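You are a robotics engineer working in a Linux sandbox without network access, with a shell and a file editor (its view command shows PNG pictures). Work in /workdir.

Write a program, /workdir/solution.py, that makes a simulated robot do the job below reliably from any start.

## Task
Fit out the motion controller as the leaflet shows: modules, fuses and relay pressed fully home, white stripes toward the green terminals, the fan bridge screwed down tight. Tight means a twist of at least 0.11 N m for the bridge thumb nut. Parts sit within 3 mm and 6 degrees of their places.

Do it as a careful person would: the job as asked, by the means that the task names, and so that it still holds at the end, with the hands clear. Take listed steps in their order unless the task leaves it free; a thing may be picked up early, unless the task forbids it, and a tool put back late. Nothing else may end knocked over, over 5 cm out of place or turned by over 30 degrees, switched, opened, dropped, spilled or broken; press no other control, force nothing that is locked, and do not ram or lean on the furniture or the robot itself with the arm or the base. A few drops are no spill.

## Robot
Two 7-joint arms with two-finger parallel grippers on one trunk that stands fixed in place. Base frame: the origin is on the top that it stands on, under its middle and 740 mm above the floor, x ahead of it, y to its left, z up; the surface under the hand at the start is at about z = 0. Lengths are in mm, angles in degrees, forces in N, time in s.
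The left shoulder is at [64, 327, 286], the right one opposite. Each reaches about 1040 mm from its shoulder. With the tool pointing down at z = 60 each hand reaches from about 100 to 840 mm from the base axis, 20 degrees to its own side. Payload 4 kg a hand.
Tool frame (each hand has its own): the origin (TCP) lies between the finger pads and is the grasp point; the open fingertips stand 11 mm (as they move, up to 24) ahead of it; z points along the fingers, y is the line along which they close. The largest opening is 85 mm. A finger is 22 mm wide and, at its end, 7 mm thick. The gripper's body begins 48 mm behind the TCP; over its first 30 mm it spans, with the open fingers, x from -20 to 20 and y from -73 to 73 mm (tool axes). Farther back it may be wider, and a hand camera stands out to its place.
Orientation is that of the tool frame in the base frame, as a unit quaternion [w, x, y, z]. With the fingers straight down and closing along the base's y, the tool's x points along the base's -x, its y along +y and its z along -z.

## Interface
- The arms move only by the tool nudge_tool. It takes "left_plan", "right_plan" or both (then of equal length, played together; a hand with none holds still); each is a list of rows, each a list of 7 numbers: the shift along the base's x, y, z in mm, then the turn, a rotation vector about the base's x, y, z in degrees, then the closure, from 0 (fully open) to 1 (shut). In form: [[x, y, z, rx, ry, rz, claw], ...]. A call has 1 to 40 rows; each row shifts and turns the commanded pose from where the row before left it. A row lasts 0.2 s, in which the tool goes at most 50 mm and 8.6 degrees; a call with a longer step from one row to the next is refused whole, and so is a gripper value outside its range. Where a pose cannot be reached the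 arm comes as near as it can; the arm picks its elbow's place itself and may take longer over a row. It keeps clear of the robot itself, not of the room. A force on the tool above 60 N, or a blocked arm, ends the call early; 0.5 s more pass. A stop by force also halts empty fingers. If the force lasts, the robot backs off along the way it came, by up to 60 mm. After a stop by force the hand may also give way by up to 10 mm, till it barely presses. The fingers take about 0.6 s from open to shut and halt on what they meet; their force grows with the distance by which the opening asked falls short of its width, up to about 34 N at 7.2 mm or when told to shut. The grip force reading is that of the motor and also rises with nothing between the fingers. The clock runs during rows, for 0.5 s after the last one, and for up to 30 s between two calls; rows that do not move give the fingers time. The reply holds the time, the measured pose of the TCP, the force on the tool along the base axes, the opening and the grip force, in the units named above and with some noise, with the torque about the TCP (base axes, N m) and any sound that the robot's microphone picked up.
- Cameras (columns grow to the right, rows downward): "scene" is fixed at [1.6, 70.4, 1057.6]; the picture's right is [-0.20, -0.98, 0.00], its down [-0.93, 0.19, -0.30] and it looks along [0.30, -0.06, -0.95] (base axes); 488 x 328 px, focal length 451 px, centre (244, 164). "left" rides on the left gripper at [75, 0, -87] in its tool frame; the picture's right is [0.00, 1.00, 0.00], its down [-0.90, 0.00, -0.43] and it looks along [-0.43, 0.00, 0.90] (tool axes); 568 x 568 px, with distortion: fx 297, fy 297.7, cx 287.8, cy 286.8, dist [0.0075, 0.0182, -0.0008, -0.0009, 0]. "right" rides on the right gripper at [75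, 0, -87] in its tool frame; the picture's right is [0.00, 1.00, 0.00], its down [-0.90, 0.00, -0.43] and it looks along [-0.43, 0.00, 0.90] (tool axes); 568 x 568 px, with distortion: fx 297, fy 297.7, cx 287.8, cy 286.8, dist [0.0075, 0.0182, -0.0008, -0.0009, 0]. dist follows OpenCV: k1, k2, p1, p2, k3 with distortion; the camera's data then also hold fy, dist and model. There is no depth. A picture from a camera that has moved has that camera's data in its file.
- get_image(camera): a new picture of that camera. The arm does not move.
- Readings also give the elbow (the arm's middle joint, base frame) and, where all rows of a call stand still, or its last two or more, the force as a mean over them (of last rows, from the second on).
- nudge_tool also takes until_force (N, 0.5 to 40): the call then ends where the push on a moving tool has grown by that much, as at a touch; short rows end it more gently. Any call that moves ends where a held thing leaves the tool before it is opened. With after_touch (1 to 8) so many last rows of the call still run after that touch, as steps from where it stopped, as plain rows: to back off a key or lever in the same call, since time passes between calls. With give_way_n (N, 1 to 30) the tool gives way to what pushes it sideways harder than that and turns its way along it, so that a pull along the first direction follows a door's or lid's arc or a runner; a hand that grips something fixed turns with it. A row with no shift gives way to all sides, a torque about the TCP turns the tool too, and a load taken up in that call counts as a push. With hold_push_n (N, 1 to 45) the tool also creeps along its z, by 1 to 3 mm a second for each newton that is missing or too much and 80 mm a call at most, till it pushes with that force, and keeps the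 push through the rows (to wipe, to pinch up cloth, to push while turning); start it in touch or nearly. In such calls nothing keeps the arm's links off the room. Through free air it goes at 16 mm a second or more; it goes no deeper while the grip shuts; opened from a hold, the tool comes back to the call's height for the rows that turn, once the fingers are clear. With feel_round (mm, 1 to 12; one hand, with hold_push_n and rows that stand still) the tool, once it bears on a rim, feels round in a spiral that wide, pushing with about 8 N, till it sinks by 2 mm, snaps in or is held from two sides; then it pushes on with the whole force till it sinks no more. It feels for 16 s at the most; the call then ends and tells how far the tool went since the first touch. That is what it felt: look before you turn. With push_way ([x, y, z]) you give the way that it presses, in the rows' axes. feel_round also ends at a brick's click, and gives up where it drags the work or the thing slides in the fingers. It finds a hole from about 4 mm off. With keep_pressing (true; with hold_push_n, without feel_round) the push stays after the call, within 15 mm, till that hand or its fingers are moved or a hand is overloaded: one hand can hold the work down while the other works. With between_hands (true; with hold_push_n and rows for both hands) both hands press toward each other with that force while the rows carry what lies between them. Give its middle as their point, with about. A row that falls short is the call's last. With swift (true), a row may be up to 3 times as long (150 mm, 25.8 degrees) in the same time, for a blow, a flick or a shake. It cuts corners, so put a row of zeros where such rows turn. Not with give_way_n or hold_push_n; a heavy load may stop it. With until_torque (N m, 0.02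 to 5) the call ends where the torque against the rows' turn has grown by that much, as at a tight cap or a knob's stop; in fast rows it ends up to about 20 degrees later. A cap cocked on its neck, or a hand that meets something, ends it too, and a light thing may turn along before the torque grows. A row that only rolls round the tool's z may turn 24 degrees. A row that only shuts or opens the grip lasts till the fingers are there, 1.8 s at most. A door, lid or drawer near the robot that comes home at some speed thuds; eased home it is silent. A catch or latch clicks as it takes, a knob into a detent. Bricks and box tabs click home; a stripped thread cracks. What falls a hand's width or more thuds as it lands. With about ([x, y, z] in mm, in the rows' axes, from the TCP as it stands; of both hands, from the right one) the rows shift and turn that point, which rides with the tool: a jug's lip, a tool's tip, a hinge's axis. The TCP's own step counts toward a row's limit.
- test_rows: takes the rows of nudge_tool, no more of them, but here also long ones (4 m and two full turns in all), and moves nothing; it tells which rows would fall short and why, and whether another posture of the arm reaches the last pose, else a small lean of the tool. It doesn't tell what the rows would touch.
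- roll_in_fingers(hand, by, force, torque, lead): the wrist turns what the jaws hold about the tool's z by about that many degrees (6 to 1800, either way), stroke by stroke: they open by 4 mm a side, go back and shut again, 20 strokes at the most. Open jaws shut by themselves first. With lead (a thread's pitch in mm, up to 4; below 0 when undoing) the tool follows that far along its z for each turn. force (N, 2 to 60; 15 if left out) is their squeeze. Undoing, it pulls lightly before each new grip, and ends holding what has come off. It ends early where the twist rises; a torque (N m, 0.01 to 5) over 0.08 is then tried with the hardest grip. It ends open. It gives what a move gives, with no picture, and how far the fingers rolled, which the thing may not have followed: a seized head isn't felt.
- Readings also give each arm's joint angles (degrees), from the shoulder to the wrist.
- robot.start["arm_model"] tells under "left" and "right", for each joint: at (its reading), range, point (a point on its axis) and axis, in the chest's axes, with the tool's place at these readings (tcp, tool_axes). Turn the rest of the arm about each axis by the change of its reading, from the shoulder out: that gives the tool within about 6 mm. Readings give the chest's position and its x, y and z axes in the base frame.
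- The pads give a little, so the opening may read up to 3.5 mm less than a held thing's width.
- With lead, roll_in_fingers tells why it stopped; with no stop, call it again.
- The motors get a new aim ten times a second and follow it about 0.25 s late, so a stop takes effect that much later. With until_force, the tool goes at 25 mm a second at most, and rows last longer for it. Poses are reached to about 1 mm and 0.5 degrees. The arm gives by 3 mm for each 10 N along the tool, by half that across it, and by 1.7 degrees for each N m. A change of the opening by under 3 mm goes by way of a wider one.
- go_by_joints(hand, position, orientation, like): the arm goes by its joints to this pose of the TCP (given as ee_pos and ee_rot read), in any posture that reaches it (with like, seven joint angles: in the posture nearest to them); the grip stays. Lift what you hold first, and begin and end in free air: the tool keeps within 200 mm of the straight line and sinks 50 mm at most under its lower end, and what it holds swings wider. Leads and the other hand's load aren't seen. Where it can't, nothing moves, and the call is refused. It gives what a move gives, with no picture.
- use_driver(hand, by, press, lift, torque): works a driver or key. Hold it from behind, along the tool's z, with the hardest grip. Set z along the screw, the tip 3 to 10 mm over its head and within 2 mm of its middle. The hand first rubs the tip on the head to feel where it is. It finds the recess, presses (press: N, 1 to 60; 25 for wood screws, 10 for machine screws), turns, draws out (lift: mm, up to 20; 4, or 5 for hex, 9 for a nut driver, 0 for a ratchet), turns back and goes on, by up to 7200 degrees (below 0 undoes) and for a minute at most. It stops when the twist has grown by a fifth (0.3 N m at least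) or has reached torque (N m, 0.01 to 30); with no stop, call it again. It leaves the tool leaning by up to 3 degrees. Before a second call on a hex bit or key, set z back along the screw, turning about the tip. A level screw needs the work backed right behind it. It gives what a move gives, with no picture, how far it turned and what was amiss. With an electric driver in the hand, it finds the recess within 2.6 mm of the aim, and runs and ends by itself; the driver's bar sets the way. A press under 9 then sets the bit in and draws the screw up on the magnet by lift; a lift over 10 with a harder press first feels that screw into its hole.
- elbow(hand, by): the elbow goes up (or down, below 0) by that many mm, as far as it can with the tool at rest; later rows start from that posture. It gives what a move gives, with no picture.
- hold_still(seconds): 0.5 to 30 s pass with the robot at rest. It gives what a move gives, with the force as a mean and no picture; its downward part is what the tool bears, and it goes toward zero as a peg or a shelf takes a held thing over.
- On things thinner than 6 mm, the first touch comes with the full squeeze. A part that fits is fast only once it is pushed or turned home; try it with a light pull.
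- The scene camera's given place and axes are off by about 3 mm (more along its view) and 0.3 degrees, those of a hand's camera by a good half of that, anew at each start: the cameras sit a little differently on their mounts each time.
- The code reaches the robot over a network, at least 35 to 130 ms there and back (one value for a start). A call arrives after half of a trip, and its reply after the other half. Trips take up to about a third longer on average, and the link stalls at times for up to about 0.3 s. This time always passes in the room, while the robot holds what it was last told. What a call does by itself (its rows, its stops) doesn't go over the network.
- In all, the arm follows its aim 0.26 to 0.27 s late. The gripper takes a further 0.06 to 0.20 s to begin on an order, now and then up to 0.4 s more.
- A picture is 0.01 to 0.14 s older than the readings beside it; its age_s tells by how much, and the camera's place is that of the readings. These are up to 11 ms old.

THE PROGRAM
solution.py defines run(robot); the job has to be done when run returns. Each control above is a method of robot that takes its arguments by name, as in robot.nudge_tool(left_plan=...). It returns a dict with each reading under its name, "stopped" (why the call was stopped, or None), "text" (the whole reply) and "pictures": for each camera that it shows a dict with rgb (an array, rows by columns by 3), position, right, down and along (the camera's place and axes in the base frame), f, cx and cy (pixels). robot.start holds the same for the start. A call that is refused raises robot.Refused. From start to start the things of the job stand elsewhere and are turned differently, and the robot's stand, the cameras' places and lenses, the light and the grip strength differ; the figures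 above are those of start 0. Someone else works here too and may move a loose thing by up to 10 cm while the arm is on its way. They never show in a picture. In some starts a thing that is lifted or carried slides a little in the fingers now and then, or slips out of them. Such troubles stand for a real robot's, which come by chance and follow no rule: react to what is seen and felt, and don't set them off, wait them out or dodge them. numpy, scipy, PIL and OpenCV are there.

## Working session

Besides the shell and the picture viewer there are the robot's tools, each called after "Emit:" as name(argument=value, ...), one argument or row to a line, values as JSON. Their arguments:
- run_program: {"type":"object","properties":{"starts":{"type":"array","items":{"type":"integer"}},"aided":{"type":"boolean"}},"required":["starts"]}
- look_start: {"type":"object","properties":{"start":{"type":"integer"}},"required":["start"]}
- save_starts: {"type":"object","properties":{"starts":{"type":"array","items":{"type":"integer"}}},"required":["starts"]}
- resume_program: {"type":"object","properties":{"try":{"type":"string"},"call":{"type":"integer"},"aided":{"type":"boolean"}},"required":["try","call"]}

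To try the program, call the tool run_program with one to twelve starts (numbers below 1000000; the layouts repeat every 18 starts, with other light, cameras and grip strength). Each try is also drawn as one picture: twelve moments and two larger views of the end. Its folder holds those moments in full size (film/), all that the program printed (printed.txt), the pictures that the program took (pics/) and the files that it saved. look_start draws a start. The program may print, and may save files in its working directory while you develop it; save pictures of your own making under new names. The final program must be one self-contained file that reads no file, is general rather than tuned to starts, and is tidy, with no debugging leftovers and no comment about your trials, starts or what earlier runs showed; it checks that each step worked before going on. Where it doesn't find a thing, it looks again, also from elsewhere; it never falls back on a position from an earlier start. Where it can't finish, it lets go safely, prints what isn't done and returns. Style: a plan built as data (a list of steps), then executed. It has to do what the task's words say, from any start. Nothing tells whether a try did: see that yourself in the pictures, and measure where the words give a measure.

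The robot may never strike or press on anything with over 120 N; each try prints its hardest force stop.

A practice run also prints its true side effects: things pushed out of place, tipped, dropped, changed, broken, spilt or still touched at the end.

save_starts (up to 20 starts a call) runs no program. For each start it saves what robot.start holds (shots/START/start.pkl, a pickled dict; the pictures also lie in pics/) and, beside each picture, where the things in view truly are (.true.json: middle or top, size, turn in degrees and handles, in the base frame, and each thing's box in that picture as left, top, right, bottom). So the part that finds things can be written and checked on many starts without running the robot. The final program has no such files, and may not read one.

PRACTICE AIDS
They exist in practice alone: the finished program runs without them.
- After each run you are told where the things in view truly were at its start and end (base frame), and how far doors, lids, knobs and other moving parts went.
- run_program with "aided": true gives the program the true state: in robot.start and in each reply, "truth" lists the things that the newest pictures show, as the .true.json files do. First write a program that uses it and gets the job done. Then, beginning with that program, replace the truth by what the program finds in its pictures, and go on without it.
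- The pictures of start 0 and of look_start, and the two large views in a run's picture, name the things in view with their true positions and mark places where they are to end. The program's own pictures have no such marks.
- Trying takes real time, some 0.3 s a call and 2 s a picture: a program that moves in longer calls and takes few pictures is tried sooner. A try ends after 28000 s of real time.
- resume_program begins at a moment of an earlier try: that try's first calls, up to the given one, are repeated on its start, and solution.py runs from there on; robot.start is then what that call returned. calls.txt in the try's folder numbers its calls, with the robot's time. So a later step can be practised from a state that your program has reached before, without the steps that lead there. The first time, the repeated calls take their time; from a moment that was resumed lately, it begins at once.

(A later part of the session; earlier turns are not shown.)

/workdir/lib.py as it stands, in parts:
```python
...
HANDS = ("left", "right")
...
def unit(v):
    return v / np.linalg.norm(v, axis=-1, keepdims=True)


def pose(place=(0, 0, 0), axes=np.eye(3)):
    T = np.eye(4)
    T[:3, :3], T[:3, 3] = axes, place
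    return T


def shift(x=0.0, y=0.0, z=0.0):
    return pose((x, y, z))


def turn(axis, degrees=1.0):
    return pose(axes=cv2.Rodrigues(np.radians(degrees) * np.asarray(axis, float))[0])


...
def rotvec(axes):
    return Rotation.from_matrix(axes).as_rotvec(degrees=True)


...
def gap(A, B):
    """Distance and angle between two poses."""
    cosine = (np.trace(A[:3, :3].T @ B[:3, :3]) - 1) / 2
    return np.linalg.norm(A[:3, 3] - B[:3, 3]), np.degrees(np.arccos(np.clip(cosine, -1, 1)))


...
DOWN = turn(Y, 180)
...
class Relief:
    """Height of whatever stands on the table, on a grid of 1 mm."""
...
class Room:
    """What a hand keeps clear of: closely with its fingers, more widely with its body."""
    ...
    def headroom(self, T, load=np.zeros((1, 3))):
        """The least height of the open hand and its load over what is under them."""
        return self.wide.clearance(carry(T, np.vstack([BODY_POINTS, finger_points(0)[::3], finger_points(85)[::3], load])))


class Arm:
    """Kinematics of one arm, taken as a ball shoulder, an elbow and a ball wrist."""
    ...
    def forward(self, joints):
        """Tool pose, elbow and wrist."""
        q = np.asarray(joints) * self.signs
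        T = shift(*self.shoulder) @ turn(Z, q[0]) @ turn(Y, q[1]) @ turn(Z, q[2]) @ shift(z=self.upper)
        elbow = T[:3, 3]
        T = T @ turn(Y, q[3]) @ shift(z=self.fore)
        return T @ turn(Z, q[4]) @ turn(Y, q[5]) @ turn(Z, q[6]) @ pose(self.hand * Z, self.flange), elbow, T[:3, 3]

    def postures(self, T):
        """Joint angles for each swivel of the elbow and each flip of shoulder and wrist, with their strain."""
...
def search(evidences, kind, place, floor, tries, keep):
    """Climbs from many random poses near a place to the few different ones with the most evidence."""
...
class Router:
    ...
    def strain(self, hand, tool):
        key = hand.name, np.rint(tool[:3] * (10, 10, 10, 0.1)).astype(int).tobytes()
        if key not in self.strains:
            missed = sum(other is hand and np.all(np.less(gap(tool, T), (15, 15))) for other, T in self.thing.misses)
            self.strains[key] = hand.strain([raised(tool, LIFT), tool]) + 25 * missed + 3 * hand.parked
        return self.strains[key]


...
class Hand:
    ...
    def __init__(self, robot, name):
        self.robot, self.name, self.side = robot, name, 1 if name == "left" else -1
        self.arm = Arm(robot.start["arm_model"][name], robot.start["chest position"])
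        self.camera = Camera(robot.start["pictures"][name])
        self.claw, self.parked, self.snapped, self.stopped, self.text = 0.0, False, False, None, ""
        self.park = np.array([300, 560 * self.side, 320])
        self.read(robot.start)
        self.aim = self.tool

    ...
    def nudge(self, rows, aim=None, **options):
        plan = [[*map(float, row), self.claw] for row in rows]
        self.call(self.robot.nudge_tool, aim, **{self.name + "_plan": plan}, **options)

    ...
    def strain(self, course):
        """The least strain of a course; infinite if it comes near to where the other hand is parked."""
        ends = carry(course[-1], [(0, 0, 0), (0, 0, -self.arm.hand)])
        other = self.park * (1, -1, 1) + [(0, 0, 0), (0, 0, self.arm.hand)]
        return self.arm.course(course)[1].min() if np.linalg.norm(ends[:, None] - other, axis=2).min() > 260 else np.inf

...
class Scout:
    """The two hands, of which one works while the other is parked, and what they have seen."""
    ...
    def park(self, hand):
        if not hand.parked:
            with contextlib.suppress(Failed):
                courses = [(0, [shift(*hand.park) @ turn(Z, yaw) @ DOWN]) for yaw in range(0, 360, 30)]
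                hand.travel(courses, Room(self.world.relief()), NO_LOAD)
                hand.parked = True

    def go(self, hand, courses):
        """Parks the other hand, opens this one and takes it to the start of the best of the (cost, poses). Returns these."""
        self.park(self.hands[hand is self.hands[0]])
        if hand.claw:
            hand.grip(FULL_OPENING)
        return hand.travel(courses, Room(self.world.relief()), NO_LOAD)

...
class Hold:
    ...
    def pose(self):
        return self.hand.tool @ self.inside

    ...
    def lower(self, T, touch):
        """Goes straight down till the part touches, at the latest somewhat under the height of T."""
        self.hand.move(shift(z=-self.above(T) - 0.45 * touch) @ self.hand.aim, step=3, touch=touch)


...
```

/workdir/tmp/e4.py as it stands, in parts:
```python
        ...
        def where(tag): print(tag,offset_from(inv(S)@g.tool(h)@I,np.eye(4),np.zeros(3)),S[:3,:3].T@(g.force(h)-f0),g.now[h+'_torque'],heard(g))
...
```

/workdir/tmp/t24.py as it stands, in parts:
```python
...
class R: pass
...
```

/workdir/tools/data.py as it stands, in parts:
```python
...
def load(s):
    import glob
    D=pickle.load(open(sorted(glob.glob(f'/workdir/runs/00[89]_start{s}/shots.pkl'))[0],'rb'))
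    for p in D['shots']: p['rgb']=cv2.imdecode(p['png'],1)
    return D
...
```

```bash
cd /workdir; grep -v "   \. " runs/014_start17/log.txt | sed -n '/===== yellow/,/===== relay/p' | cut -c1-200; grep -A22 -n "in hand" runs/014_start17/log.txt | awk '/yellow/{f=1} {print}' | sed -n '1,1p'
```

```text
 374    881 ===== yellow fuse (20 A socket) 242 MB
 375    886 detour [ 14.9  30.6 -29.3 125.   35.4  56.5  58.3] 0s
 381    893 locate yellow fuse q2.3 a0.00 [420.5 216.5  10.5] T87 yaw-60 | err [-0.5  0.5 -0.5] true T87 yaw120.0 4s
 381    893 leg left to [444.  397.1   2. ] c80 tilts 7,7 w15-22 o27.1 grasp [ -0.  -22.2  29.3] 5s
 384    913 seen yellow fuse [ 0.5  0.3  0.   0.  -0.  -0.7] q2.3 a0.00
 394    942 release [-0.1  0.1  0.7]
 396    946 ===== yellow fuse (20 A socket) 242 MB
 403    952 locate yellow fuse q2.3 a0.00 [443.7 387.3   2.5] T87 yaw-178 | err [-0.3  0.3 -0.5] true T87 yaw1.0 2s
 403    952 leg left last c48 tilts 57,30 w15-22 o27.1 grasp [ -0.  -19.6  32.1] 0s
 405    959 seen yellow fuse [ 0.1 -0.3 -0.   0.  -0.  -0. ] q2.3 a0.00
 415    981 in hand [ 0.3  0.   0.2 -0.1 -0.3  0.3] [295.6  30.9  41.1] T0 yaw91 | err [-0.4 -0.1  0.1] true T0 yaw-90.0
 415    981 seen controller None q2.3 a0.00
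 421    999 release [ 364.3 -154.   -11.8]
 423   1002 FAIL in advance : the board is not where it was
 468   1190 survey 66s ['red', 'purple', 'red', 'purple', 'purple'] [('controller', [342.0, -47.0]), ('module tray', [334.0, 191.0]), ('fan bridge', [411.0, -371.0]), ('fan tray', [345.0, -274.0]), ('
 468   1190 ===== yellow fuse (20 A socket) 242 MB
 474   1227 locate yellow fuse q2.3 a0.00 [444.2 387.    2.5] T87 yaw-178 | err [ 0.2  0.  -0.5] true T87 yaw2.0 2s
 474   1227 leg left last c48 tilts 57,30 w15-22 o27.1 grasp [ -0.  -19.6  32.1] 0s
 475   1238 detour [ 15.8  30.1  13.  105.6  16.1  45.8  -2.8] 0s
 477   1246 seen yellow fuse [ 0.3 -0.   0.   0.   0.  -0.3] q2.3 a0.00
 487   1268 in hand [ 0.2  0.   0.2 -0.1 -0.3  0.2] [294.8  30.7  41.4] T0 yaw91 | err [-0.2 -0.3  0.4] true T0 yaw-89.0
 487   1268 seen controller None q2.3 a0.00
 493   1286 release [ 364.1 -155.1  -11.7]
 495   1290 FAIL in advance : the board is not where it was
 540   1481 survey 70s ['red', 'purple', 'red', 'purple', 'purple'] [('controller', [342.0, -47.0]), ('module tray', [334.0, 192.0]), ('fan bridge', [410.0, -370.0]), ('fan tray', [345.0, -272.0]), ('
 540   1481 ===== yellow fuse (20 A socket) 242 MB
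 546   1518 locate yellow fuse q2.2 a0.00 [443.8 387.3   2.5] T87 yaw-178 | err [-0.2  0.3 -0.5] true T87 yaw2.0 2s
 546   1518 leg left last c48 tilts 57,30 w15-22 o27.1 grasp [ -0.  -19.6  32.1] 0s
 547   1529 detour [-84.2 -13.5 -74.1  93.9  16.6  43.8  -1.1] 0s
 549   1537 seen yellow fuse [ 0.5 -0.2 -0.   0.   0.   0. ] q2.4 a0.00
 558   1559 release [ 0.4 -0.1 17.3]
 560   1562 FAIL in advance : stopped in row 7 (left hand): the held thing left the tool; the commanded pose is now the measured one
 560   1562 ===== yellow fuse (20 A socket) 242 MB
 567   1572 locate yellow fuse q1.6 a0.00 [280.2  24.5  17.2] T0 yaw-86 | err [-0.8 -0.5 -4.8] true T180 yaw-87.0 4s
 567   1572 leg left last c14 tilts 0,0 w15-22 o27.1 grasp [ 0.  3. 33.] 1s
 569   1579 seen yellow fuse [ 0.1 -0.2 -0.   0.  -0.  -0.5] q1.0 a0.00
 579   1594 in hand [ 0.1 -0.1  0.  -0.   0.1  0. ] [294.3  30.5  42.7] T0 yaw91 | err [-0.7  0.5 -5.3] true T180 yaw-89.0
 579   1594 seen controller [ 0.  -0.2  0.  -0.   0.  -0. ] q1.8 a0.00
 581   1598 lowered [0.2 0.1 1.6]
 583   1602 release [-2.4 -2.5 -1.6]
 587   1608 seen controller [-0.1 -0.   0.  -0.  -0.   0. ] q1.9 a0.00
 587   1608 seen yellow fuse [ 0.  -0.  -2.2  0.3 -0.4 -0.2] q1.4 a0.00
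 587   1608 ===== relay (relay socket) 251 MB
45:  63    238 in hand [-1.4  0.1  2.  -0.   0.9  0.2] [368.1  20.   41.2] T1 yaw-89 | err [ 0.1  1.  -1.8] true T0 yaw-89.0
```

```bash
cd /workdir; sed -n '/===== purple driver (axis 5/,$p' runs/014_start9/log.txt | grep -v "   \. " | cut -c1-210 | head -60; grep -B6 -A3 "left the tool" runs/014_start9/log.txt | grep "   \. " | cut -c1-250
```

```text
 150    407 ===== purple driver (axis 5 socket) 196 MB
 156    416 locate purple driver q2.1 a0.00 [258.1 258.5   7.4] T97 yaw111 | err [ 0.1  0.5 -0.6] true T98 yaw110.0 3s
 156    416 locate radio q1.4 a0.00 [279.9 222.2   9.6] T180 yaw-89 | err [-0.1 -0.8 -0.4] true T180 yaw91.0 3s
 156    416 leg right to [364.  294.    8.8] c114 tilts 13,13 w16-23 o28.6 grasp [18.4  0.   4.4] 6s
 158    430 seen purple driver [ 0.   0.2 -0.  -0.  -0.  -0. ] q2.2 a0.00
 168    452 release [-0.5 -0.6  0.6]
 170    455 ===== purple driver (axis 5 socket) 206 MB
 171    459 detour [ 42.7  34.9  31.9  81.   -3.7  71.6 -37.1] 0s
 178    471 locate purple driver q1.6 a0.00 [375.2 294.7   7.4] T97 yaw2 | err [ 0.2 -0.3 -0.6] true T98 yaw0.0 3s
 178    471 leg left to [373.9 292.    1.4] c75 tilts 37,48 w16-23 o28.6 grasp [20.8  0.  19.6] 1s
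 180    483 seen purple driver [-0.4  0.   0.  -0.  -0.  -0.5] q2.1 a0.00
 187    497 FAIL in detour : stopped (left hand): the held thing left the tool; the commanded pose is now the measured one
 187    497 release [286.9 291.   80.5]
 189    500 FAIL in advance : stopped (left hand): the held thing left the tool; the commanded pose is now the measured one
 189    500 ===== purple driver (axis 5 socket) 206 MB
 196    513 locate purple driver q-1.8 a0.21 NONE near [500.3 -74.9   7.4] T97 yaw40 | err [ 98.3 138.1 -17.6] true T0 yaw180.0 4s
 211    540 locate purple driver q1.4 a0.00 [ 502.8 -273.6    7.4] T97 yaw-32 | err [-0.2 -0.6 -0.6] true T98 yaw-31.0 3s
 211    540 leg right to [ 491.  -558.     8.8] c108 tilts 3,3 w16-23 o28.6 grasp [17.8  0.   7.9] 2s
 212    550 detour [  79.2   -4.2   68.7  122.8  -81.4  -11.5 -132.8] 0s
 214    554 seen purple driver [-0.4  0.1 -0.   0.   0.   0.3] q1.5 a0.00
 220    563 REFUSED go_by_joints it found no way there; nothing moved [ 529.1 -194.   453.4] [ 71.2 -19.   46.9 126.7 -61.   -8.5 -23.7] from [ 143.4  -57.4  103.1  107.6 -116.   -69.9  -93.9]
 220    563 REFUSED go_by_joints it found no way there; nothing moved [ 605.7 -257.6  431.1] [ 72.2  -2.6  61.2 119.1 -55.3  -6.1 -45.2] from [ 143.4  -57.4  103.1  107.6 -116.   -69.9  -93.9]
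 220    563 REFUSED go_by_joints it found no way there; nothing moved [ 500.8 -544.5  367.7] [ 39.  -10.8  62.6 127.9 -61.1  -2.  -32.7] from [ 143.4  -57.4  103.1  107.6 -116.   -69.9  -93.9]
 220    563 REFUSED go_by_joints it found no way there; nothing moved [ 490.3 -491.8  528.4] [ 53.2 -47.6  59.2 124.3 -63.5   0.4 -39. ] from [ 143.4  -57.4  103.1  107.6 -116.   -69.9  -93.9]
 220    563 REFUSED go_by_joints it found no way there; nothing moved [ 487.2 -739.2  622.6] [ 35.  -13.9  69.4 102.1 -68.   -4.8 -22.2] from [ 143.4  -57.4  103.1  107.6 -116.   -69.9  -93.9]
 220    563 REFUSED go_by_joints it found no way there; nothing moved [ 518.4 -650.3  614. ] [ 32.  -17.2  56.8 107.9 -52.1  -6.  -40. ] from [ 143.4  -57.4  103.1  107.6 -116.   -69.9  -93.9]
 220    563 REFUSED go_by_joints it found no way there; nothing moved [ 565.2 -551.6  453.6] [ 54.5 -10.6  72.2 116.5 -87.6  -5.3  -9.9] from [ 143.4  -57.4  103.1  107.6 -116.   -69.9  -93.9]
 220    563 REFUSED go_by_joints it found no way there; nothing moved [ 541.6 -506.4  430.8] [ 48.3 -15.8  70.  121.7 -80.5   8.5  -6.4] from [ 143.4  -57.4  103.1  107.6 -116.   -69.9  -93.9]
 221    571 FAIL in detour : stopped (right hand): the held thing left the tool; the commanded pose is now the measured one
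 221    571 release [387.7  12.2 -69.3]
 223    574 FAIL in advance : stopped (right hand): the held thing left the tool; the commanded pose is now the measured one
 223    574 ===== purple driver (axis 5 socket) 206 MB
 230    584 locate purple driver q-2.3 a-0.04 NONE near [ 517.4 -539.7   11.1] T0 yaw178 | err [-195.6  191.3    0.1] true T180 yaw-101.0 3s
 236    597 FAIL in advance : it is not where it was
 271    732 detour [-30.9   8.8 -31.8 123.3 -55.5  17.5 -24.7] 0s
 280    770 survey 55s ['red', 'purple', 'red', 'purple', 'purple'] [('controller', [370.0, -185.0]), ('module tray', [341.0, 90.0]), ('fan bridge', [355.0, -466.0]), ('fan tray', [355.0, -375.0]), ('processor'
 280    770 ===== purple driver (axis 5 socket) 216 MB
 280    770 FAIL in advance : it is not to be seen
 314    945 detour [ -35.6    6.9  -31.6  117.   -64.3   13.9 -112.7] 0s
 323    979 survey 73s ['red', 'purple', 'red', 'purple', 'purple'] [('controller', [370.0, -185.0]), ('module tray', [341.0, 89.0]), ('fan bridge', [353.0, -467.0]), ('fan tray', [355.0, -375.0]), ('processor'
 323    979 ===== purple driver (axis 5 socket) 217 MB
 323    979 FAIL in advance : it is not to be seen
 357   1150 detour [ -26.1   11.   -29.2  118.   -59.2   17.7 -111.5] 0s
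 366   1188 survey 74s ['red', 'purple', 'red', 'purple', 'purple'] [('controller', [370.0, -185.0]), ('module tray', [342.0, 90.0]), ('fan bridge', [353.0, -467.0]), ('fan tray', [350.0, -376.0]), ('processor'
 366   1188 ===== purple driver (axis 5 socket) 217 MB
 366   1188 FAIL in advance : it is not to be seen
 400   1358 detour [ -31.6   18.8  -32.1  116.7  -57.3   19.7 -112.8] 0s
 409   1393 survey 74s ['red', 'purple', 'red', 'purple', 'purple'] [('controller', [370.0, -185.0]), ('module tray', [341.0, 90.0]), ('fan bridge', [351.0, -466.0]), ('fan tray', [354.0, -375.0]), ('processor'
 409   1393 ===== purple driver (axis 5 socket) 217 MB
 409   1393 FAIL in advance : it is not to be seen
 443   1566 detour [ -29.2   17.1  -33.3  115.1  -58.7   13.7 -116.5] 0s
 452   1603 survey 63s ['red', 'purple', 'red', 'purple', 'purple'] [('controller', [370.0, -185.0]), ('module tray', [341.0, 90.0]), ('fan bridge', [355.0, -464.0]), ('fan tray', [355.0, -375.0]), ('processor'
 452   1603 ===== purple driver (axis 5 socket) 217 MB
 452   1603 FAIL in advance : it is not to be seen
 486   1773 detour [ -21.3   14.1  -31.4  118.8  -63.1   15.9 -115.3] 0s
 495   1807 survey 69s ['red', 'purple', 'red', 'purple', 'purple'] [('controller', [370.0, -185.0]), ('module tray', [341.0, 90.0]), ('fan bridge', [353.0, -466.0]), ('fan tray', [355.0, -375.0]), ('processor'
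 495   1807 ===== purple driver (axis 5 socket) 217 MB
 501   1842 locate purple driver q0.9 a0.00 [ 338.3 -212.6   24.8] T2 yaw179 | err [ 0.3  0.4 -0.2] true T0 yaw-180.0 8s
 501   1842 leg left to [180.  -81.5   0.4] c79 tilts 0,0 w1-23 o28.9 grasp [-0.   1.2 38. ] 2s
 503   1856 seen purple driver [-0.3 -0.2  0.   0.  -0.   0.1] q0.8 a0.96
 181    484    . nudge l  [386.4 295.3 117.4] F [-0.8  0.1 -0.2] w 28.8  
 182    485    . nudge l  [386.1 295.9  61.6] F [-0.5 -0.2  0.6] w 28.8  
 183    488    . nudge l {'until_force': 4} [386.2 294.9  26.6] F [ 0.2 -0.1  0. ] w 28.8  
 184    489    . nudge l  [386.2 295.   26.6] F [0.7 0.1 0. ] w 21.2  
 185    490    . nudge l {'until_force': 5} [386.6 294.8  36.4] F [-0.2 -0.2  0. ] w 21.2  
 186    492    . nudge l  [385.6 294.3 107.7] F [-0.4  0.4 -0.4] w 21.2  
 187    497    . go_by l  [491.2 -64.1 161.8] F [0.  0.  0.7] w 0.0 ['heard: thud', 'stopped (left hand): the held thing left the tool; the commanded pose '] 5s
 188    498    . nudge l  [491.3 -64.  161.9] F [ 0.2  0.3 -0.8] w 28.8  
 189    500    . nudge l  [475.2 -27.8 213.4] F [ 0.1 -0.9 -0.2] w 28.8  
 190    502    . nudge l  [475.2 -28.  213.1] F [-0.6 -0.1 -0.1] w 85.2  
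 191    510    . go_by l  [ 525.4 -144.5   77.6] F [-0.8  0.3 -0.2] w 85.2  8s
 221    571    . go_by r  [ 500.2 -538.2  415.7] F [-0.4  1.  -0.1] w 0.0 ['heard: thud', 'stopped (right hand): the held thing left the tool; the commanded pose'] 7s
 222    572    . nudge r  [ 500.3 -538.1  415.6] F [-0.6  0.  -1.7] w 29.1  
 223    574    . nudge r  [ 492.7 -499.5  466.8] F [ 0.1 -0.2  0.4] w 29.1  
 224    575    . nudge r  [ 492.7 -499.5  466.7] F [ 0.1 -0.5 -0.2] w 85.1  
 225    581    . go_by r  [ 492.2 -469.5   80.4] F [-0.1 -0.2 -0.4] w 85.1  6s
```

```bash
cd /workdir; for s in 6 17; do echo == $s; grep -B4 "FAIL in \(advance\|detour\) : stopped" runs/014_start$s/log.txt | grep -B2 "thud\|left the tool; the commanded pose '" | grep "   \. " | cut -c1-150; done; echo; for f in runs/014_*/log.txt; do echo -n "$(basename $(dirname $f)): det $(grep -c ' detour ' $f) ref $(grep -c REFUSED $f) legs $(grep -c ' leg ' $f) MB $(grep ===== $f | tail -1 | awk '{print $(NF-1)}'); "; done; echo; grep -h "locate" runs/014_*/log.txt | grep -v NONE | python3 -c "
import sys,re,numpy as np
for l in sys.stdin:
    m=re.search(r'locate (.*) q.* T(\d+) yaw(-?\d+) \| err \[(.*)\] true T(\S+) yaw(\S+)',l)
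    if not m: continue
    e=np.array(m[4].split(),float);dt=int(m[2])-float(m[5]);per=180 if 'fuse' in m[1] or 'bridge' in m[1] else 360;dy=(int(m[3])-float(m[6])+per/2)%per-per/2
    if np.linalg.norm(e)>1.8 or abs(dt)>3 or (abs(dy)>3 and float(m[5])<10 and m[1] not in('spacer','thumb nut')): print(l.strip()[:150])
"; grep "NONE" runs/014_*/log.txt | cut -c10-190; grep -h "test_rows" -r runs/0*/calls.txt | head -3; python3 -c "
import pickle;s=pickle.load(open('shots/0/start.pkl','rb'));print(s['arm_model']['left']['range'])"
```

```text
== 6
 138    420    . nudge l {'until_force': 5} [ 270.5 -100.5   52.4] F [-0.6 -0.6  0.7] w 15.5  
 139    421    . nudge l  [271.  -99.7 123.5] F [-0.3  0.2  0.1] w 15.5  
 140    424    . go_by l  [501.6  26.2 116. ] F [-1.1 -0.6  0.3] w 0.2 ['stopped (left hand): the held thing left the tool; the commanded pose '] 3s
== 17
 142    406    . go_by r  [322.8  65.3 136.9] F [ 0.5 -0.2  0.1] w 0.1 ['heard: thud', 'stopped (right hand): the held thing left the tool; the comman

014_start1: det 25 ref 3 legs 16 MB 227; 014_start10: det 4 ref 0 legs 17 MB 243; 014_start12: det 26 ref 16 legs 15 MB 232; 014_start13: det 20 ref 5 legs 15 MB 245; 014_start14: det 18 ref 19 legs 19 MB 254; 014_start16: det 24 ref 5 legs 17 MB 243; 014_start17: det 7 ref 3 legs 25 MB 251; 014_start2: det 16 ref 5 legs 14 MB 240; 014_start3: det 15 ref 3 legs 16 MB 241; 014_start6: det 19 ref 6 legs 17 MB 245; 014_start8: det 32 ref 30 legs 15 MB 227; 014_start9: det 13 ref 8 legs 8 MB 257; 
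151    417 locate red driver q1.3 a0.00 [355.9  68.3   5.8] T0 yaw-117 | err [-2.1 -1.7 -2.2] true T98 yaw-1.0 5s
567   1572 locate yellow fuse q1.6 a0.00 [280.2  24.5  17.2] T0 yaw-86 | err [-0.8 -0.5 -4.8] true T180 yaw-87.0 4s
start10/log.txt: 115    328 locate red driver q-2.2 a-0.04 NONE near [305.9 413.9  11. ] T0 yaw97 | err [ 57.9 -41.1   0. ] true T0 yaw95.0 4s
start14/log.txt: 231    572 locate yellow fuse q-2.2 a0.38 NONE near [406.1 229.2   3.9] T85 yaw-174 | err [-85.9  35.2   0.9] true T87 yaw7.0 3s
start17/log.txt: 121    352 locate red driver q-0.7 a0.41 NONE near [294.4 103.8  19.1] T0 yaw148 | err [ 21.4 -24.2  -8.9] true T0 yaw126.0 6s
start6/log.txt: 116    364 locate purple driver q-0.2 a0.43 NONE near [ 302.3 -103.1   22.7] T0 yaw111 | err [32.3 14.9  0.7] true T109 yaw178.0 5s
start6/log.txt: 203    545 locate purple driver q-1.8 a0.43 NONE near [509.2  17.    9.5] T108 yaw-149 | err [44.2 29.  -0.5] true T109 yaw173.0 4s
start6/log.txt: 255    661 locate purple driver q-2.3 a0.46 NONE near [509.2  17.    9.5] T108 yaw-149 | err [129.2 106.   -0.5] true T109 yaw-167.0 3s
start6/log.txt: 556   1660 locate blue fuse q-2.0 a0.85 NONE near [197.6 -15.   14.6] T124 yaw135 | err [-133.4  116.    -7.4] true T180 yaw6.0 2s
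start9/log.txt: 196    513 locate purple driver q-1.8 a0.21 NONE near [500.3 -74.9   7.4] T97 yaw40 | err [ 98.3 138.1 -17.6] true T0 yaw180.0 4s
start9/log.txt: 230    584 locate purple driver q-2.3 a-0.04 NONE near [ 517.4 -539.7   11.1] T0 yaw178 | err [-195.6  191.3    0.1] true T180 yaw-101.0 3s
[[-175.0, 175.0], [-126.0, 126.0], [-175.0, 175.0], [2.0, 145.0], [-175.0, 175.0], [-117.0, 117.0], [-175.0, 175.0]]
```

```bash
cd /workdir; sed -n '/===== yellow/,$p' runs/014_start16/log.txt | grep -v "   \. " | grep -v REFUSED | cut -c1-170 | sed -n '10,32p'; grep REFUSED runs/014_start16/log.txt | cut -c1-230 | sed -n '1p;20p;40p'; echo; grep -B14 -A6 "shut to 0" runs/014_start10/log.txt | cut -c1-170 | head -24
```

```text
 317    770 detour [-83.5   3.  -55.9 132.1 -56.1  -3.5  -4.3] 0s
 319    775 seen yellow fuse [ 0.5 -0.1 -0.   0.   0.   0.2] q2.3 a0.00
 326    791 detour [-38.2  18.6  -1.1 131.5 -47.7  29.6   4.2] 0s
 330    799 in hand [ 0.3  0.1  0.2 -0.1  0.   0.2] [272.2 177.5  41.8] T0 yaw32 | err [ 0.2 -0.5 -0.2] true T1 yaw32.0
 330    799 seen controller None q2.3 a0.00
 333    808 detour [ 80.2  -3.5  30.7 127.4  -6.3  36.4 -49.3] 0s
 337    820 release [284.3 265.  -11.5]
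 339    823 FAIL in advance : the board is not where it was
 384    997 survey 65s ['red', 'purple', 'red', 'purple', 'purple'] [('controller', [231.0, 98.0]), ('module tray', [290.0, 339.0]), ('fan bridge', [328.0, -249.0]), ('fa
 384    997 ===== yellow fuse (20 A socket) 243 MB
 385   1030 detour [ -29.6   35.6  -74.9  127.9 -117.6  -60.8 -132. ] 0s
 386   1032 detour [ -53.8   37.9  -66.5  124.7 -118.6  -59.5 -135. ] 0s
 392   1039 locate yellow fuse q2.2 a0.00 [372.1 543.    2.5] T87 yaw-180 | err [-0.9 -1.  -0.5] true T87 yaw180.0 3s
 392   1039 leg left last c45 tilts 57,30 w15-22 o27.1 grasp [ -0.  -19.6  32.1] 0s
 393   1045 detour [ -46.1   37.9  -45.4  123.7 -106.7  -61.2  -39.8] 0s
 395   1048 seen yellow fuse [ 0.6  0.  -0.   0.   0.   0.2] q2.3 a0.00
 401   1057 detour [   3.3   45.5  -11.7  130.1 -103.3  -66.3    3.6] 0s
 401   1057 detour [   3.3   45.5  -11.7  130.1 -103.3  -66.3    3.6] 1s
 407   1068 release [283.1 265.6 -10.9]
 409   1071 FAIL in advance : the arm found no way there
 409   1071 ===== yellow fuse (20 A socket) 243 MB
 416   1082 locate yellow fuse q2.3 a0.00 [373.2 543.6   2.5] T87 yaw-178 | err [ 0.2 -0.4 -0.5] true T87 yaw-178.0 2s
 416   1082 leg right last c51 tilts 57,30 w15-22 o27.1 grasp [ -0.  -19.6  32.1] 0s
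 152    421 REFUSED go_by_joints it found no way there; nothing moved [245.7  72.7 140.4] [ 78.6  17.8  30.2 124.1 -13.6  41.2  18.7] from [ 64.3 -28.6 106.9 138.   43.4  41.8  69.6]

  95    298    . go_by l  [398.  406.6  55.2] F [-0.7 -0.5 -0.1] w 85.1  5s
  97    299    . nudge l  [307.9 381.7  84. ] F [0.4 0.7 0. ] w 85.1  
  99    301    . nudge l  [281.8 478.   86.4] F [-0.6 -1.   0. ] w 85.1  
 100    301 locate red driver q2.3 a0.00 [305.9 413.9  11. ] T0 yaw97 | err [-0.1 -0.1  0. ] true T0 yaw97.0 3s
 100    301 leg left last c31 tilts 0,0 w8-15 o20.1 grasp [-0.  -0.  36.2] 0s
 101    310    . go_by l  [306.  413.6 126. ] F [-1.   0.8  0. ] w 85.1  9s
 102    310 seen red driver [ 0.2  0.1 -0.  -0.  -0.  -0. ] q2.4 a0.00
 103    311    . nudge l  [306.1 413.7 125.9] F [-0.9 -0.3  0.6] w 20.6  
 104    312    . nudge l  [306.5 413.9  71.6] F [-0.2  0.3 -0.7] w 20.6  
 105    315    . nudge l {'until_force': 4} [305.7 414.4  36.1] F [1.  0.6 0.3] w 20.6  
 106    316    . nudge l  [305.7 414.4  36.1] F [-0.6 -0.3 -0.9] w 0.0  
 106    316 release [-414.6  -59.4  -13.9]
 107    317    . nudge l  [305.7 414.4  36. ] F [-0.1 -0.6 -0.3] w 19.9  
 108    319    . nudge l  [305.6 414.6  99.8] F [ 0.3 -0.7  0.6] w 19.9  
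 108    319 FAIL in advance : the fingers shut to 0 mm, which doesn't fit the part
 108    319 ===== red driver (axis 3 socket) 197 MB
 109    321    . nudge l  [305.6 414.7  99.6] F [0.8 0.3 0. ] w 85.0  
 110    325    . go_by l  [340.  493.8  64.3] F [-0.4 -1.1  0.3] w 85.0  4s
 112    326    . nudge l  [363.7 398.2  61.5] F [-0.7  0.8  0.4] w 85.0  
 114    328    . nudge l  [274.6 375.1 100.1] F [-0.1  0.1 -0.5] w 85.0  
 115    328 locate red driver q-2.2 a-0.04 NONE near [305.9 413.9  11. ] T0 yaw97 | err [ 57.9 -41.1   0. ] true T0 yaw95.0 4s
```

```bash
cd /workdir; cat > tmp/e5.py <<'EOF'
import pickle,time
def gl(A,B,way):
    change=B[:3,:3]@A[:3,:3].T
    yaw=np.degrees(np.arctan2(change[1,0]-change[0,1],change[0,0]+change[1,1]))
    lean=rotvec(turn(Z,-yaw)[:3,:3]@change);yaw-=way*360*np.sign(yaw)
    n=int(max(np.linalg.norm(B[:3,3]-A[:3,3])/40,(abs(yaw)+np.linalg.norm(lean))/8))+1
    return [pose(A[:3,3]+t*(B[:3,3]-A[:3,3]),(turn(Z,t*yaw)@turn(lean,t)@A)[:3,:3]) for t in np.linspace(0,1,n+1)]
def rows(P): return [[*map(float,np.r_[b[:3,3]-a[:3,3],rotvec(b[:3,:3]@a[:3,:3].T)]),0.0] for a,b in zip(P,P[1:])]
def run(robot):
    S=Scout(robot);R=np.random.default_rng(int(robot.start['left_ee_pos'][0]*10));out=[];shown=0
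    for hand in S.hands:
        S.park(S.hands[hand is S.hands[0]])
        def rnd():
            while True:
                T=shift(R.uniform(170,520),hand.side*R.uniform(-200,450),170)@turn(Z,R.uniform(0,360))@turn(Y,R.choice([0,0,30,-30,55]))@DOWN
                if hand.strain([T])<50 and Room(Relief()).headroom(T)>90: return T
        for k in range(7):
            try: S.go(hand,[(0,[rnd()])])
            except Failed: continue
            good=[]
            for j in range(8):
                B=rnd()
                for way in (0,1):
                    P=gl(hand.aim,B,way);t0=time.time()
                    if len(P)>41: P=P[:-1:2]+P[-1:]
                    try: r=robot.test_rows(**{hand.name+'_plan':rows(P)})
                    except robot.Refused as e: print('refused',e);continue
                    out.append(dict(hand=hand.name,joints=hand.joints,P=P,text=r['text'],stopped=r.get('stopped'),keys=list(r),dt=time.time()-t0))
                    if 'short' not in r['text'] or 'no row' in r['text'].lower(): good.append(gl(hand.aim,B,way))
            P=min(good,key=len) if good and k%2 else good[0] if good else None
            if P:
                tr=[(hand.tool,hand.joints)]
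                for i in range(0,len(P)-1,5):
                    hand.nudge([r[:6] for r in rows(P[i:i+6])],P[min(i+5,len(P)-1)]);tr.append((hand.tool,hand.joints))
                out.append(dict(hand=hand.name,track=tr,P=P))
            pickle.dump(out,open('glide.pkl','wb'))
    print(out[0]['keys'])
EOF
cat lib.py tmp/e5.py > solution.py
```

```text
(no output)
```

Emit:
run_program(
  starts=[4],
  aided=true,
)

```text
start 4: the program ran to its end; ended at 202 s after 263 calls; force stops 0; side effects: none; picture: runs/015_start4/film.png
truly, at the start (base frame, mm): motion controller middle [338.0, -250.0, 29.0], turned -90.0 degrees; brass spacer middle [455.0, -150.0, 15.0], turned 65.0 degrees; brass spacer middle [244.0, -355.0, 15.0], turned 19.0 degrees; fan bridge middle [420.0, -560.0, 19.0], turned -22.0 degrees; red driver module middle [454.0, -8.0, 11.0], turned -133.0 degrees; purple driver module middle [382.0, 117.0, 11.0], turned 137.0 degrees; red driver module middle [234.0, -4.0, 11.0], turned -180.0 degrees; purple driver module middle [478.0, -225.0, 11.0], turned 20.0 degrees; purple driver module middle [392.0, -27.0, 19.0], turned 151.0 degrees; blue fuse middle [424.0, -104.0, 11.0], turned -97.0 degrees; yellow fuse middle [266.0, 124.0, 3.0], turned 100.0 degrees; relay middle [207.0, 102.0, 15.0], turned 43.0 degrees; processor module middle [176.0, 46.0, 10.0], turned 68.0 degrees; radio module middle [213.0, -98.0, 10.0], turned 71.0 degrees; bridge thumb nut middle [312.0, -459.0, 16.0], turned 122.0 degrees; bridge thumb nut middle [438.0, -280.0, 8.0], turned 83.0 degrees
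truly, at the end (base frame, mm): motion controller middle [338.0, -250.0, 29.0], turned -90.0 degrees; brass spacer middle [455.0, -150.0, 15.0], turned 65.0 degrees; brass spacer middle [244.0, -355.0, 15.0], turned 19.0 degrees; fan bridge middle [420.0, -560.0, 19.0], turned -22.0 degrees; red driver module middle [454.0, -8.0, 11.0], turned -133.0 degrees; purple driver module middle [382.0, 117.0, 11.0], turned 137.0 degrees; red driver module middle [234.0, -4.0, 11.0], turned -180.0 degrees; purple driver module middle [478.0, -225.0, 11.0], turned 20.0 degrees; purple driver module middle [392.0, -27.0, 19.0], turned 151.0 degrees; blue fuse middle [424.0, -104.0, 11.0], turned -97.0 degrees; yellow fuse middle [266.0, 124.0, 3.0], turned 100.0 degrees; relay middle [207.0, 102.0, 15.0], turned 43.0 degrees; processor module middle [176.0, 46.0, 10.0], turned 68.0 degrees; radio module middle [213.0, -98.0, 10.0], turned 71.0 degrees; bridge thumb nut middle [312.0, -459.0, 16.0], turned 122.0 degrees; bridge thumb nut middle [438.0, -280.0, 8.0], turned 83.0 degrees
['stopped', 'text', 'every row is in reach', 'truth', 'pictures']
```

```bash
cd /workdir; cat > tmp/t33.py <<'EOF'
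import sys;sys.path.insert(0,'/workdir')
from lib import *
import pickle,re,collections
np.set_printoptions(suppress=True,linewidth=200,precision=0)
out=pickle.load(open('runs/015_start4/glide.pkl','rb'));st=pickle.load(open('shots/4/start.pkl','rb'))
arms={h:Arm(st['arm_model'][h],st['chest position']) for h in HANDS}
T=[o for o in out if 'text' in o]
print(len(T),np.mean([o['dt'] for o in T]))
c=collections.Counter(re.sub(r'-?\d+(\.\d+)?','N',o['text'].split('truth')[0])[:230] for o in T)
for k,v in c.most_common(9): print(v,repr(k))
print(T[0]['stopped'],[o['text'][:500] for o in T if 'short' in o['text']][0])
def swivel(arm,q):
    _,e,w=arm.forward(q);a=unit(w-arm.shoulder);up=unit(Z-a*a[2]);d=e-arm.shoulder
    return np.degrees(np.arctan2(d@np.cross(a,up),d@up))
for o in out:
    if 'track' in o:
        arm=arms[o['hand']];print(o['hand'],len(o['P']),'sw',np.array([swivel(arm,q) for _,q in o['track']]),o['track'][0][1],o['track'][-1][1],np.array(gap(o['track'][-1][0],o['P'][-1])))
EOF
python tmp/t33.py
```

```text
208 0.6068592426868585
134 'every row is in reach'
4 'left hand would fall short: row N, N, N, N, N, N, N, N, N, N (row N: joint N, N at its end (N is at the shoulder); short by N mm and N degrees; another posture of the arm reaches the last pose)'
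4 'left hand would fall short: row N, N, N, N, N, N, N, N, N, N, N, N, N, N (row N: joint N at its end (N is at the shoulder); short by N mm and N degrees; another posture of the arm reaches the last pose)'
4 'right hand would fall short: row N, N, N, N, N, N, N, N, N, N, N, N (row N: joint N, N at its end (N is at the shoulder); short by N mm and N degrees; another posture of the arm reaches the last pose)'
3 'left hand would fall short: row N, N, N, N, N, N (row N: joint N, N at its end (N is at the shoulder); short by N mm and N degrees; another posture of the arm reaches the last pose)'
3 'left hand would fall short: row N, N, N, N, N, N, N, N, N, N, N, N (row N: joint N, N at its end (N is at the shoulder); short by N mm and N degrees; another posture of the arm reaches the last pose)'
3 'left hand would fall short: row N (row N: joint N, N at its end (N is at the shoulder); short by N mm and N degrees; another posture of the arm reaches the last pose)'
3 'right hand would fall short: row N, N, N, N, N, N, N, N, N (row N: joint N, N at its end (N is at the shoulder); short by N mm and N degrees; another posture of the arm reaches the last pose)'
2 'left hand would fall short: row N, N, N, N, N (row N: joint N, N at its end (N is at the shoulder); short by N mm and N degrees; another posture of the arm reaches the last pose)'
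None left hand would fall short: row 16, 17, 18, 19, 20, 21, 22, 23, 24, 25 (row 16: joint 6, 7 at its end (1 is at the shoulder); short by 9.0 mm and 6.0 degrees; another posture of the arm reaches the last pose)
left 13 sw [-20. -10.   8.  11.] [-68.  37. -34. 127. -30.  57. 146.] [ 71.  41.  16.  73. -11.  67.   3.] [2. 0.]
left 4 sw [-30. -29.] [ 17.  55. -36.  62.  20. 100. 158.] [  7.  51. -37.  71.  22.  96. 164.] [2. 0.]
left 19 sw [-9. -8. -6. 12. 32.] [  61.   31.  -17.  104.   42.   64. -131.] [ 110.   32.   64.  110.  -33.   60. -175.] [1. 0.]
left 6 sw [-10.  -6.] [ 32.  28. -21.  99.  12.  55. 142.] [ 52.  18. -19. 115.   8.  48. 101.] [2. 0.]
left 29 sw [ 0.  0.  1.  3.  8. 16. 20.] [ 59.   6.   3. 130.  -0.  44. -12.] [  58.   54.   24.   76.    0.  105. -156.] [1. 0.]
left 8 sw [-30. -29. -27.] [ 28.  37. -51. 107.  46.  24. -15.] [  2.  28. -59. 114.  30.  54.   0.] [1. 0.]
left 8 sw [ 0.  1. -1.] [  49.   22.    1.  107.   -0.   51. -139.] [  29.   -2.   20.  137.    1.   44. -147.] [3. 0.]
right 20 sw [ 1.  3.  9. 22. 34.] [ 37.  24.  -2. 113.  15.  70.  19.] [  0.  62. -38.  66. -21.  72. 111.] [3. 0.]
right 3 sw [ -9. -23.] [ 68.  23.  21. 117. -46.  16.  48.] [ 89.  34.  42. 105. -44.  24.  27.] [1. 0.]
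right 13 sw [10. 12. 10.  9.] [  14.   17.  -32.  130. -118.  -42.   61.] [  27.   48.  -12.   88. -133.  -91.   30.] [2. 0.]
right 7 sw [37. 42. 46.] [ 58.  52. -50. 105. -87. -91.  36.] [ 16.  47. -67. 105. -96. -60.  87.] [1. 0.]
right 15 sw [20. 18. 28. 50.] [  26.   48.  -28.   95. -132.  -96.   16.] [ -20.   59.  -63.  106. -175.  -74.  -63.] [2. 0.]
right 24 sw [  1.  -3. -13. -23. -34. -37.] [ 42.  38.  -2. 110. -82.  51. 140.] [ 43.  56.  45.  60. -27. 105.  19.] [1. 0.]
```

```bash
cd /workdir; cat >> tmp/t33.py <<'EOF'
print('---')
ok=np.array([o['text'].startswith('every') for o in T]);print('pairs',np.mean(ok[::2]|ok[1::2]),ok[::2].mean(),ok[1::2].mean())
def course(self,poses,w,lim):
    first, strain = self.postures(poses[0]);last = first
    for T in poses[1:]:
        joints, more = self.postures(T)
        steps = np.linalg.norm((last[:, None] - joints[None])*w,axis=2) + np.where(np.isfinite(more), 0, 1e3)
        nearest = steps.argmin(1)
        strain = np.where(steps.min(1) < lim, np.maximum(strain, more[nearest]), np.inf);last = joints[nearest]
    return first,strain,last
for sub in (2,3,4):
  for w,lim in ((np.ones(7),70),(np.ones(7),100),(np.array([.6,1,.6,1,.8,1,.8]),70)):
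    pr=[]
    for o in T:
        P=o['P'];P=P[:-1:sub]+P[-1:];f,s,l=course(arms[o['hand']],P,w,lim);k=np.abs(f-o['joints']).max(1).argmin();pr.append(s[k])
    pr=np.array(pr);er=[]
    for o in out:
        if 'track' in o:
            P=o['P'];P=P[:-1:sub]+P[-1:];f,s,l=course(arms[o['hand']],P,w,lim);k=np.abs(f-o['track'][0][1]).max(1).argmin();er.append(np.abs(l[k]-o['track'][-1][1]).max())
    for th in (60,1e9):
        p=pr<th;print(sub,w[0],lim,th,'TP',np.sum(p&ok),'FP',np.sum(p&~ok),'FN',np.sum(~p&ok),'pairs',np.mean(p[::2]|p[1::2]).round(2),end=' | ')
    print(np.array(er))
EOF
python tmp/t33.py | sed -n '/---/,$p'
```

```text
---
pairs 0.9807692307692307 0.9326923076923077 0.3557692307692308
2 1.0 70 60 TP 90 FP 0 FN 44 pairs 0.81 | 2 1.0 70 1000000000.0 TP 90 FP 0 FN 44 pairs 0.81 | [ 31.   2. 143.  10.  12.   6.  20.  38.   6.   2.   6. 179.   9.]
2 1.0 100 60 TP 93 FP 0 FN 41 pairs 0.84 | 2 1.0 100 1000000000.0 TP 93 FP 0 FN 41 pairs 0.84 | [ 31.   2. 143.  10.  12.   6.  20.  38.   6.   2.   6. 179.   9.]
2 0.6 70 60 TP 93 FP 0 FN 41 pairs 0.84 | 2 0.6 70 1000000000.0 TP 93 FP 0 FN 41 pairs 0.84 | [ 12.   2. 143.  10.  12.   6.  20.  27.   6.   2.  14. 179.   9.]
3 1.0 70 60 TP 88 FP 0 FN 46 pairs 0.8 | 3 1.0 70 1000000000.0 TP 88 FP 0 FN 46 pairs 0.8 | [174.   2. 143.  10.  12.   6.  20.  38.   6.   2.   6. 179.   2.]
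3 1.0 100 60 TP 94 FP 0 FN 40 pairs 0.85 | 3 1.0 100 1000000000.0 TP 94 FP 0 FN 40 pairs 0.85 | [174.   2. 143.  10.  12.   6.  20.  38.   6.   2.   6. 179.   2.]
3 0.6 70 60 TP 94 FP 0 FN 40 pairs 0.85 | 3 0.6 70 1000000000.0 TP 94 FP 0 FN 40 pairs 0.85 | [174.   2. 143.  10.  12.   6.  20.   7.   6.   2.  14. 179.   9.]
4 1.0 70 60 TP 85 FP 0 FN 49 pairs 0.79 | 4 1.0 70 1000000000.0 TP 85 FP 0 FN 49 pairs 0.79 | [147.   2. 143.  10.  12.   6.  20.   4.   6.   2.   6. 179.   2.]
4 1.0 100 60 TP 92 FP 1 FN 42 pairs 0.84 | 4 1.0 100 1000000000.0 TP 92 FP 1 FN 42 pairs 0.84 | [147.   2. 143.  10.  12.   6.  20.   4.   6.   2.   6. 179.   2.]
4 0.6 70 60 TP 91 FP 0 FN 43 pairs 0.82 | 4 0.6 70 1000000000.0 TP 91 FP 0 FN 43 pairs 0.82 | [174.   2. 143.  10.  12.   6.  20.  17.   6.  12.  14. 179.   2.]
```

```bash
cd /workdir; sed -n '/===== blue/,$p' runs/014_start6/log.txt | grep -v "   \. " | grep -v "REFUSED\|detour" | cut -c1-150 | sed -n '14,40p'; grep -h "seen \(red\|purple\|blue\|yellow\|relay\|radio\|proc\|spacer\|fan\)" runs/014_*/log.txt | awk '{print $3,$4,$(NF-1)}' | python3 -c "
import sys,collections,numpy as np
d=collections.defaultdict(list)
for l in sys.stdin: a=l.split();d[a[1]].append(float(a[-1][1:]))
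for k,v in d.items(): print(k,len(v),np.percentile(v,[0,5,50]).round(1))"
```

```text
 414   1124 leg right last c47 tilts 47,40 w15-22 o27.1 grasp [ 0.  22.1 27.1] 0s
 417   1137 seen blue fuse [ 0.4  0.1 -0.   0.   0.   0.5] q2.6 a0.00
 427   1158 in hand [ 0.1  0.1  0.1  0.  -0.2  0. ] [ 331.2 -115.2   42. ] T0 yaw6 | err [ 0.2 -0.2  0. ] true T1 yaw6.0
 427   1158 seen controller None q2.6 a0.00
 433   1176 release [-131.3  244.4  -11.9]
 435   1179 FAIL in advance : the board is not where it was
 481   1351 survey 74s ['red', 'purple', 'red', 'purple', 'purple'] [('controller', [255.0, -138.0]), ('module tray', [341.0, 90.0]), ('fan bridge', [
 481   1351 ===== blue fuse (15 A socket) 245 MB
 488   1396 locate blue fuse q2.5 a0.00 [182.2 106.9   2.5] T87 yaw-133 | err [ 0.2 -0.1 -0.5] true T87 yaw47.0 3s
 488   1396 locate radio q2.2 a0.00 [171.4  59.    9.6] T0 yaw-30 | err [ 0.4  0.  -0.4] true T0 yaw-30.0 4s
 488   1396 leg right last c47 tilts 47,40 w15-22 o27.1 grasp [ 0.  22.1 27.1] 0s
 490   1408 seen blue fuse [0.4 0.1 0.  0.  0.  0.9] q2.5 a0.00
 500   1429 in hand [ 0.2  0.1  0.1  0.2 -0.1 -0.4] [ 331.4 -115.2   41.7] T0 yaw6 | err [ 0.4 -0.2 -0.3] true T0 yaw6.0
 500   1429 seen controller None q2.5 a0.00
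 503   1434 release [ 0.3  0.  98.2]
 505   1437 FAIL in advance : the board is not where it was
 550   1624 survey 66s ['red', 'purple', 'red', 'purple', 'purple'] [('controller', [255.0, -138.0]), ('module tray', [340.0, 90.0]), ('fan bridge', [
 550   1624 ===== blue fuse (15 A socket) 245 MB
 556   1660 locate blue fuse q-2.0 a0.85 NONE near [197.6 -15.   14.6] T124 yaw135 | err [-133.4  116.    -7.4] true T180 yaw6.0 2s
 569   1681 locate blue fuse q1.2 a0.00 [ 330.9 -130.6   21.8] T180 yaw6 | err [-0.1  0.4 -0.2] true T180 yaw6.0 3s
 569   1681 leg left to [441.  -99.   20.3] c149 tilts 0,0 w14-21 o27.1 grasp [  0.    0.  -12.7] 21s
 571   1712 seen blue fuse [-0.3  0.1  0.  -0.  -0.   0.9] q0.9 a0.00
 581   1736 release [-0.1 -0.1  0.6]
 583   1740 ===== blue fuse (15 A socket) 245 MB
 590   1747 locate blue fuse q2.1 a0.00 [441.4 -99.3  10.1] T180 yaw179 | err [ 0.4 -0.3  0.1] true T180 yaw179.0 2s
 590   1747 leg left to [441.  -88.9   2. ] c114 tilts 30,63 w14-21 o27.1 grasp [ -0.  -20.1  -6.6] 1s
 593   1755 seen blue fuse [-0.1  0.3 -0.  -0.  -0.   0.6] q2.1 a0.00
red 64 [1.4 1.5 2.2]
purple 89 [0.8 1.6 2.3]
blue 44 [0.9 1.7 2.4]
yellow 54 [1.  1.9 2.3]
relay 8 [1.8 1.8 2.1]
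radio 6 [1.6 1.6 1.8]
processor 5 [2.4 2.4 2.4]
spacer 4 [-0.5 -0.5  1. ]
fan 2 [1.2 1.2 1.4]
```

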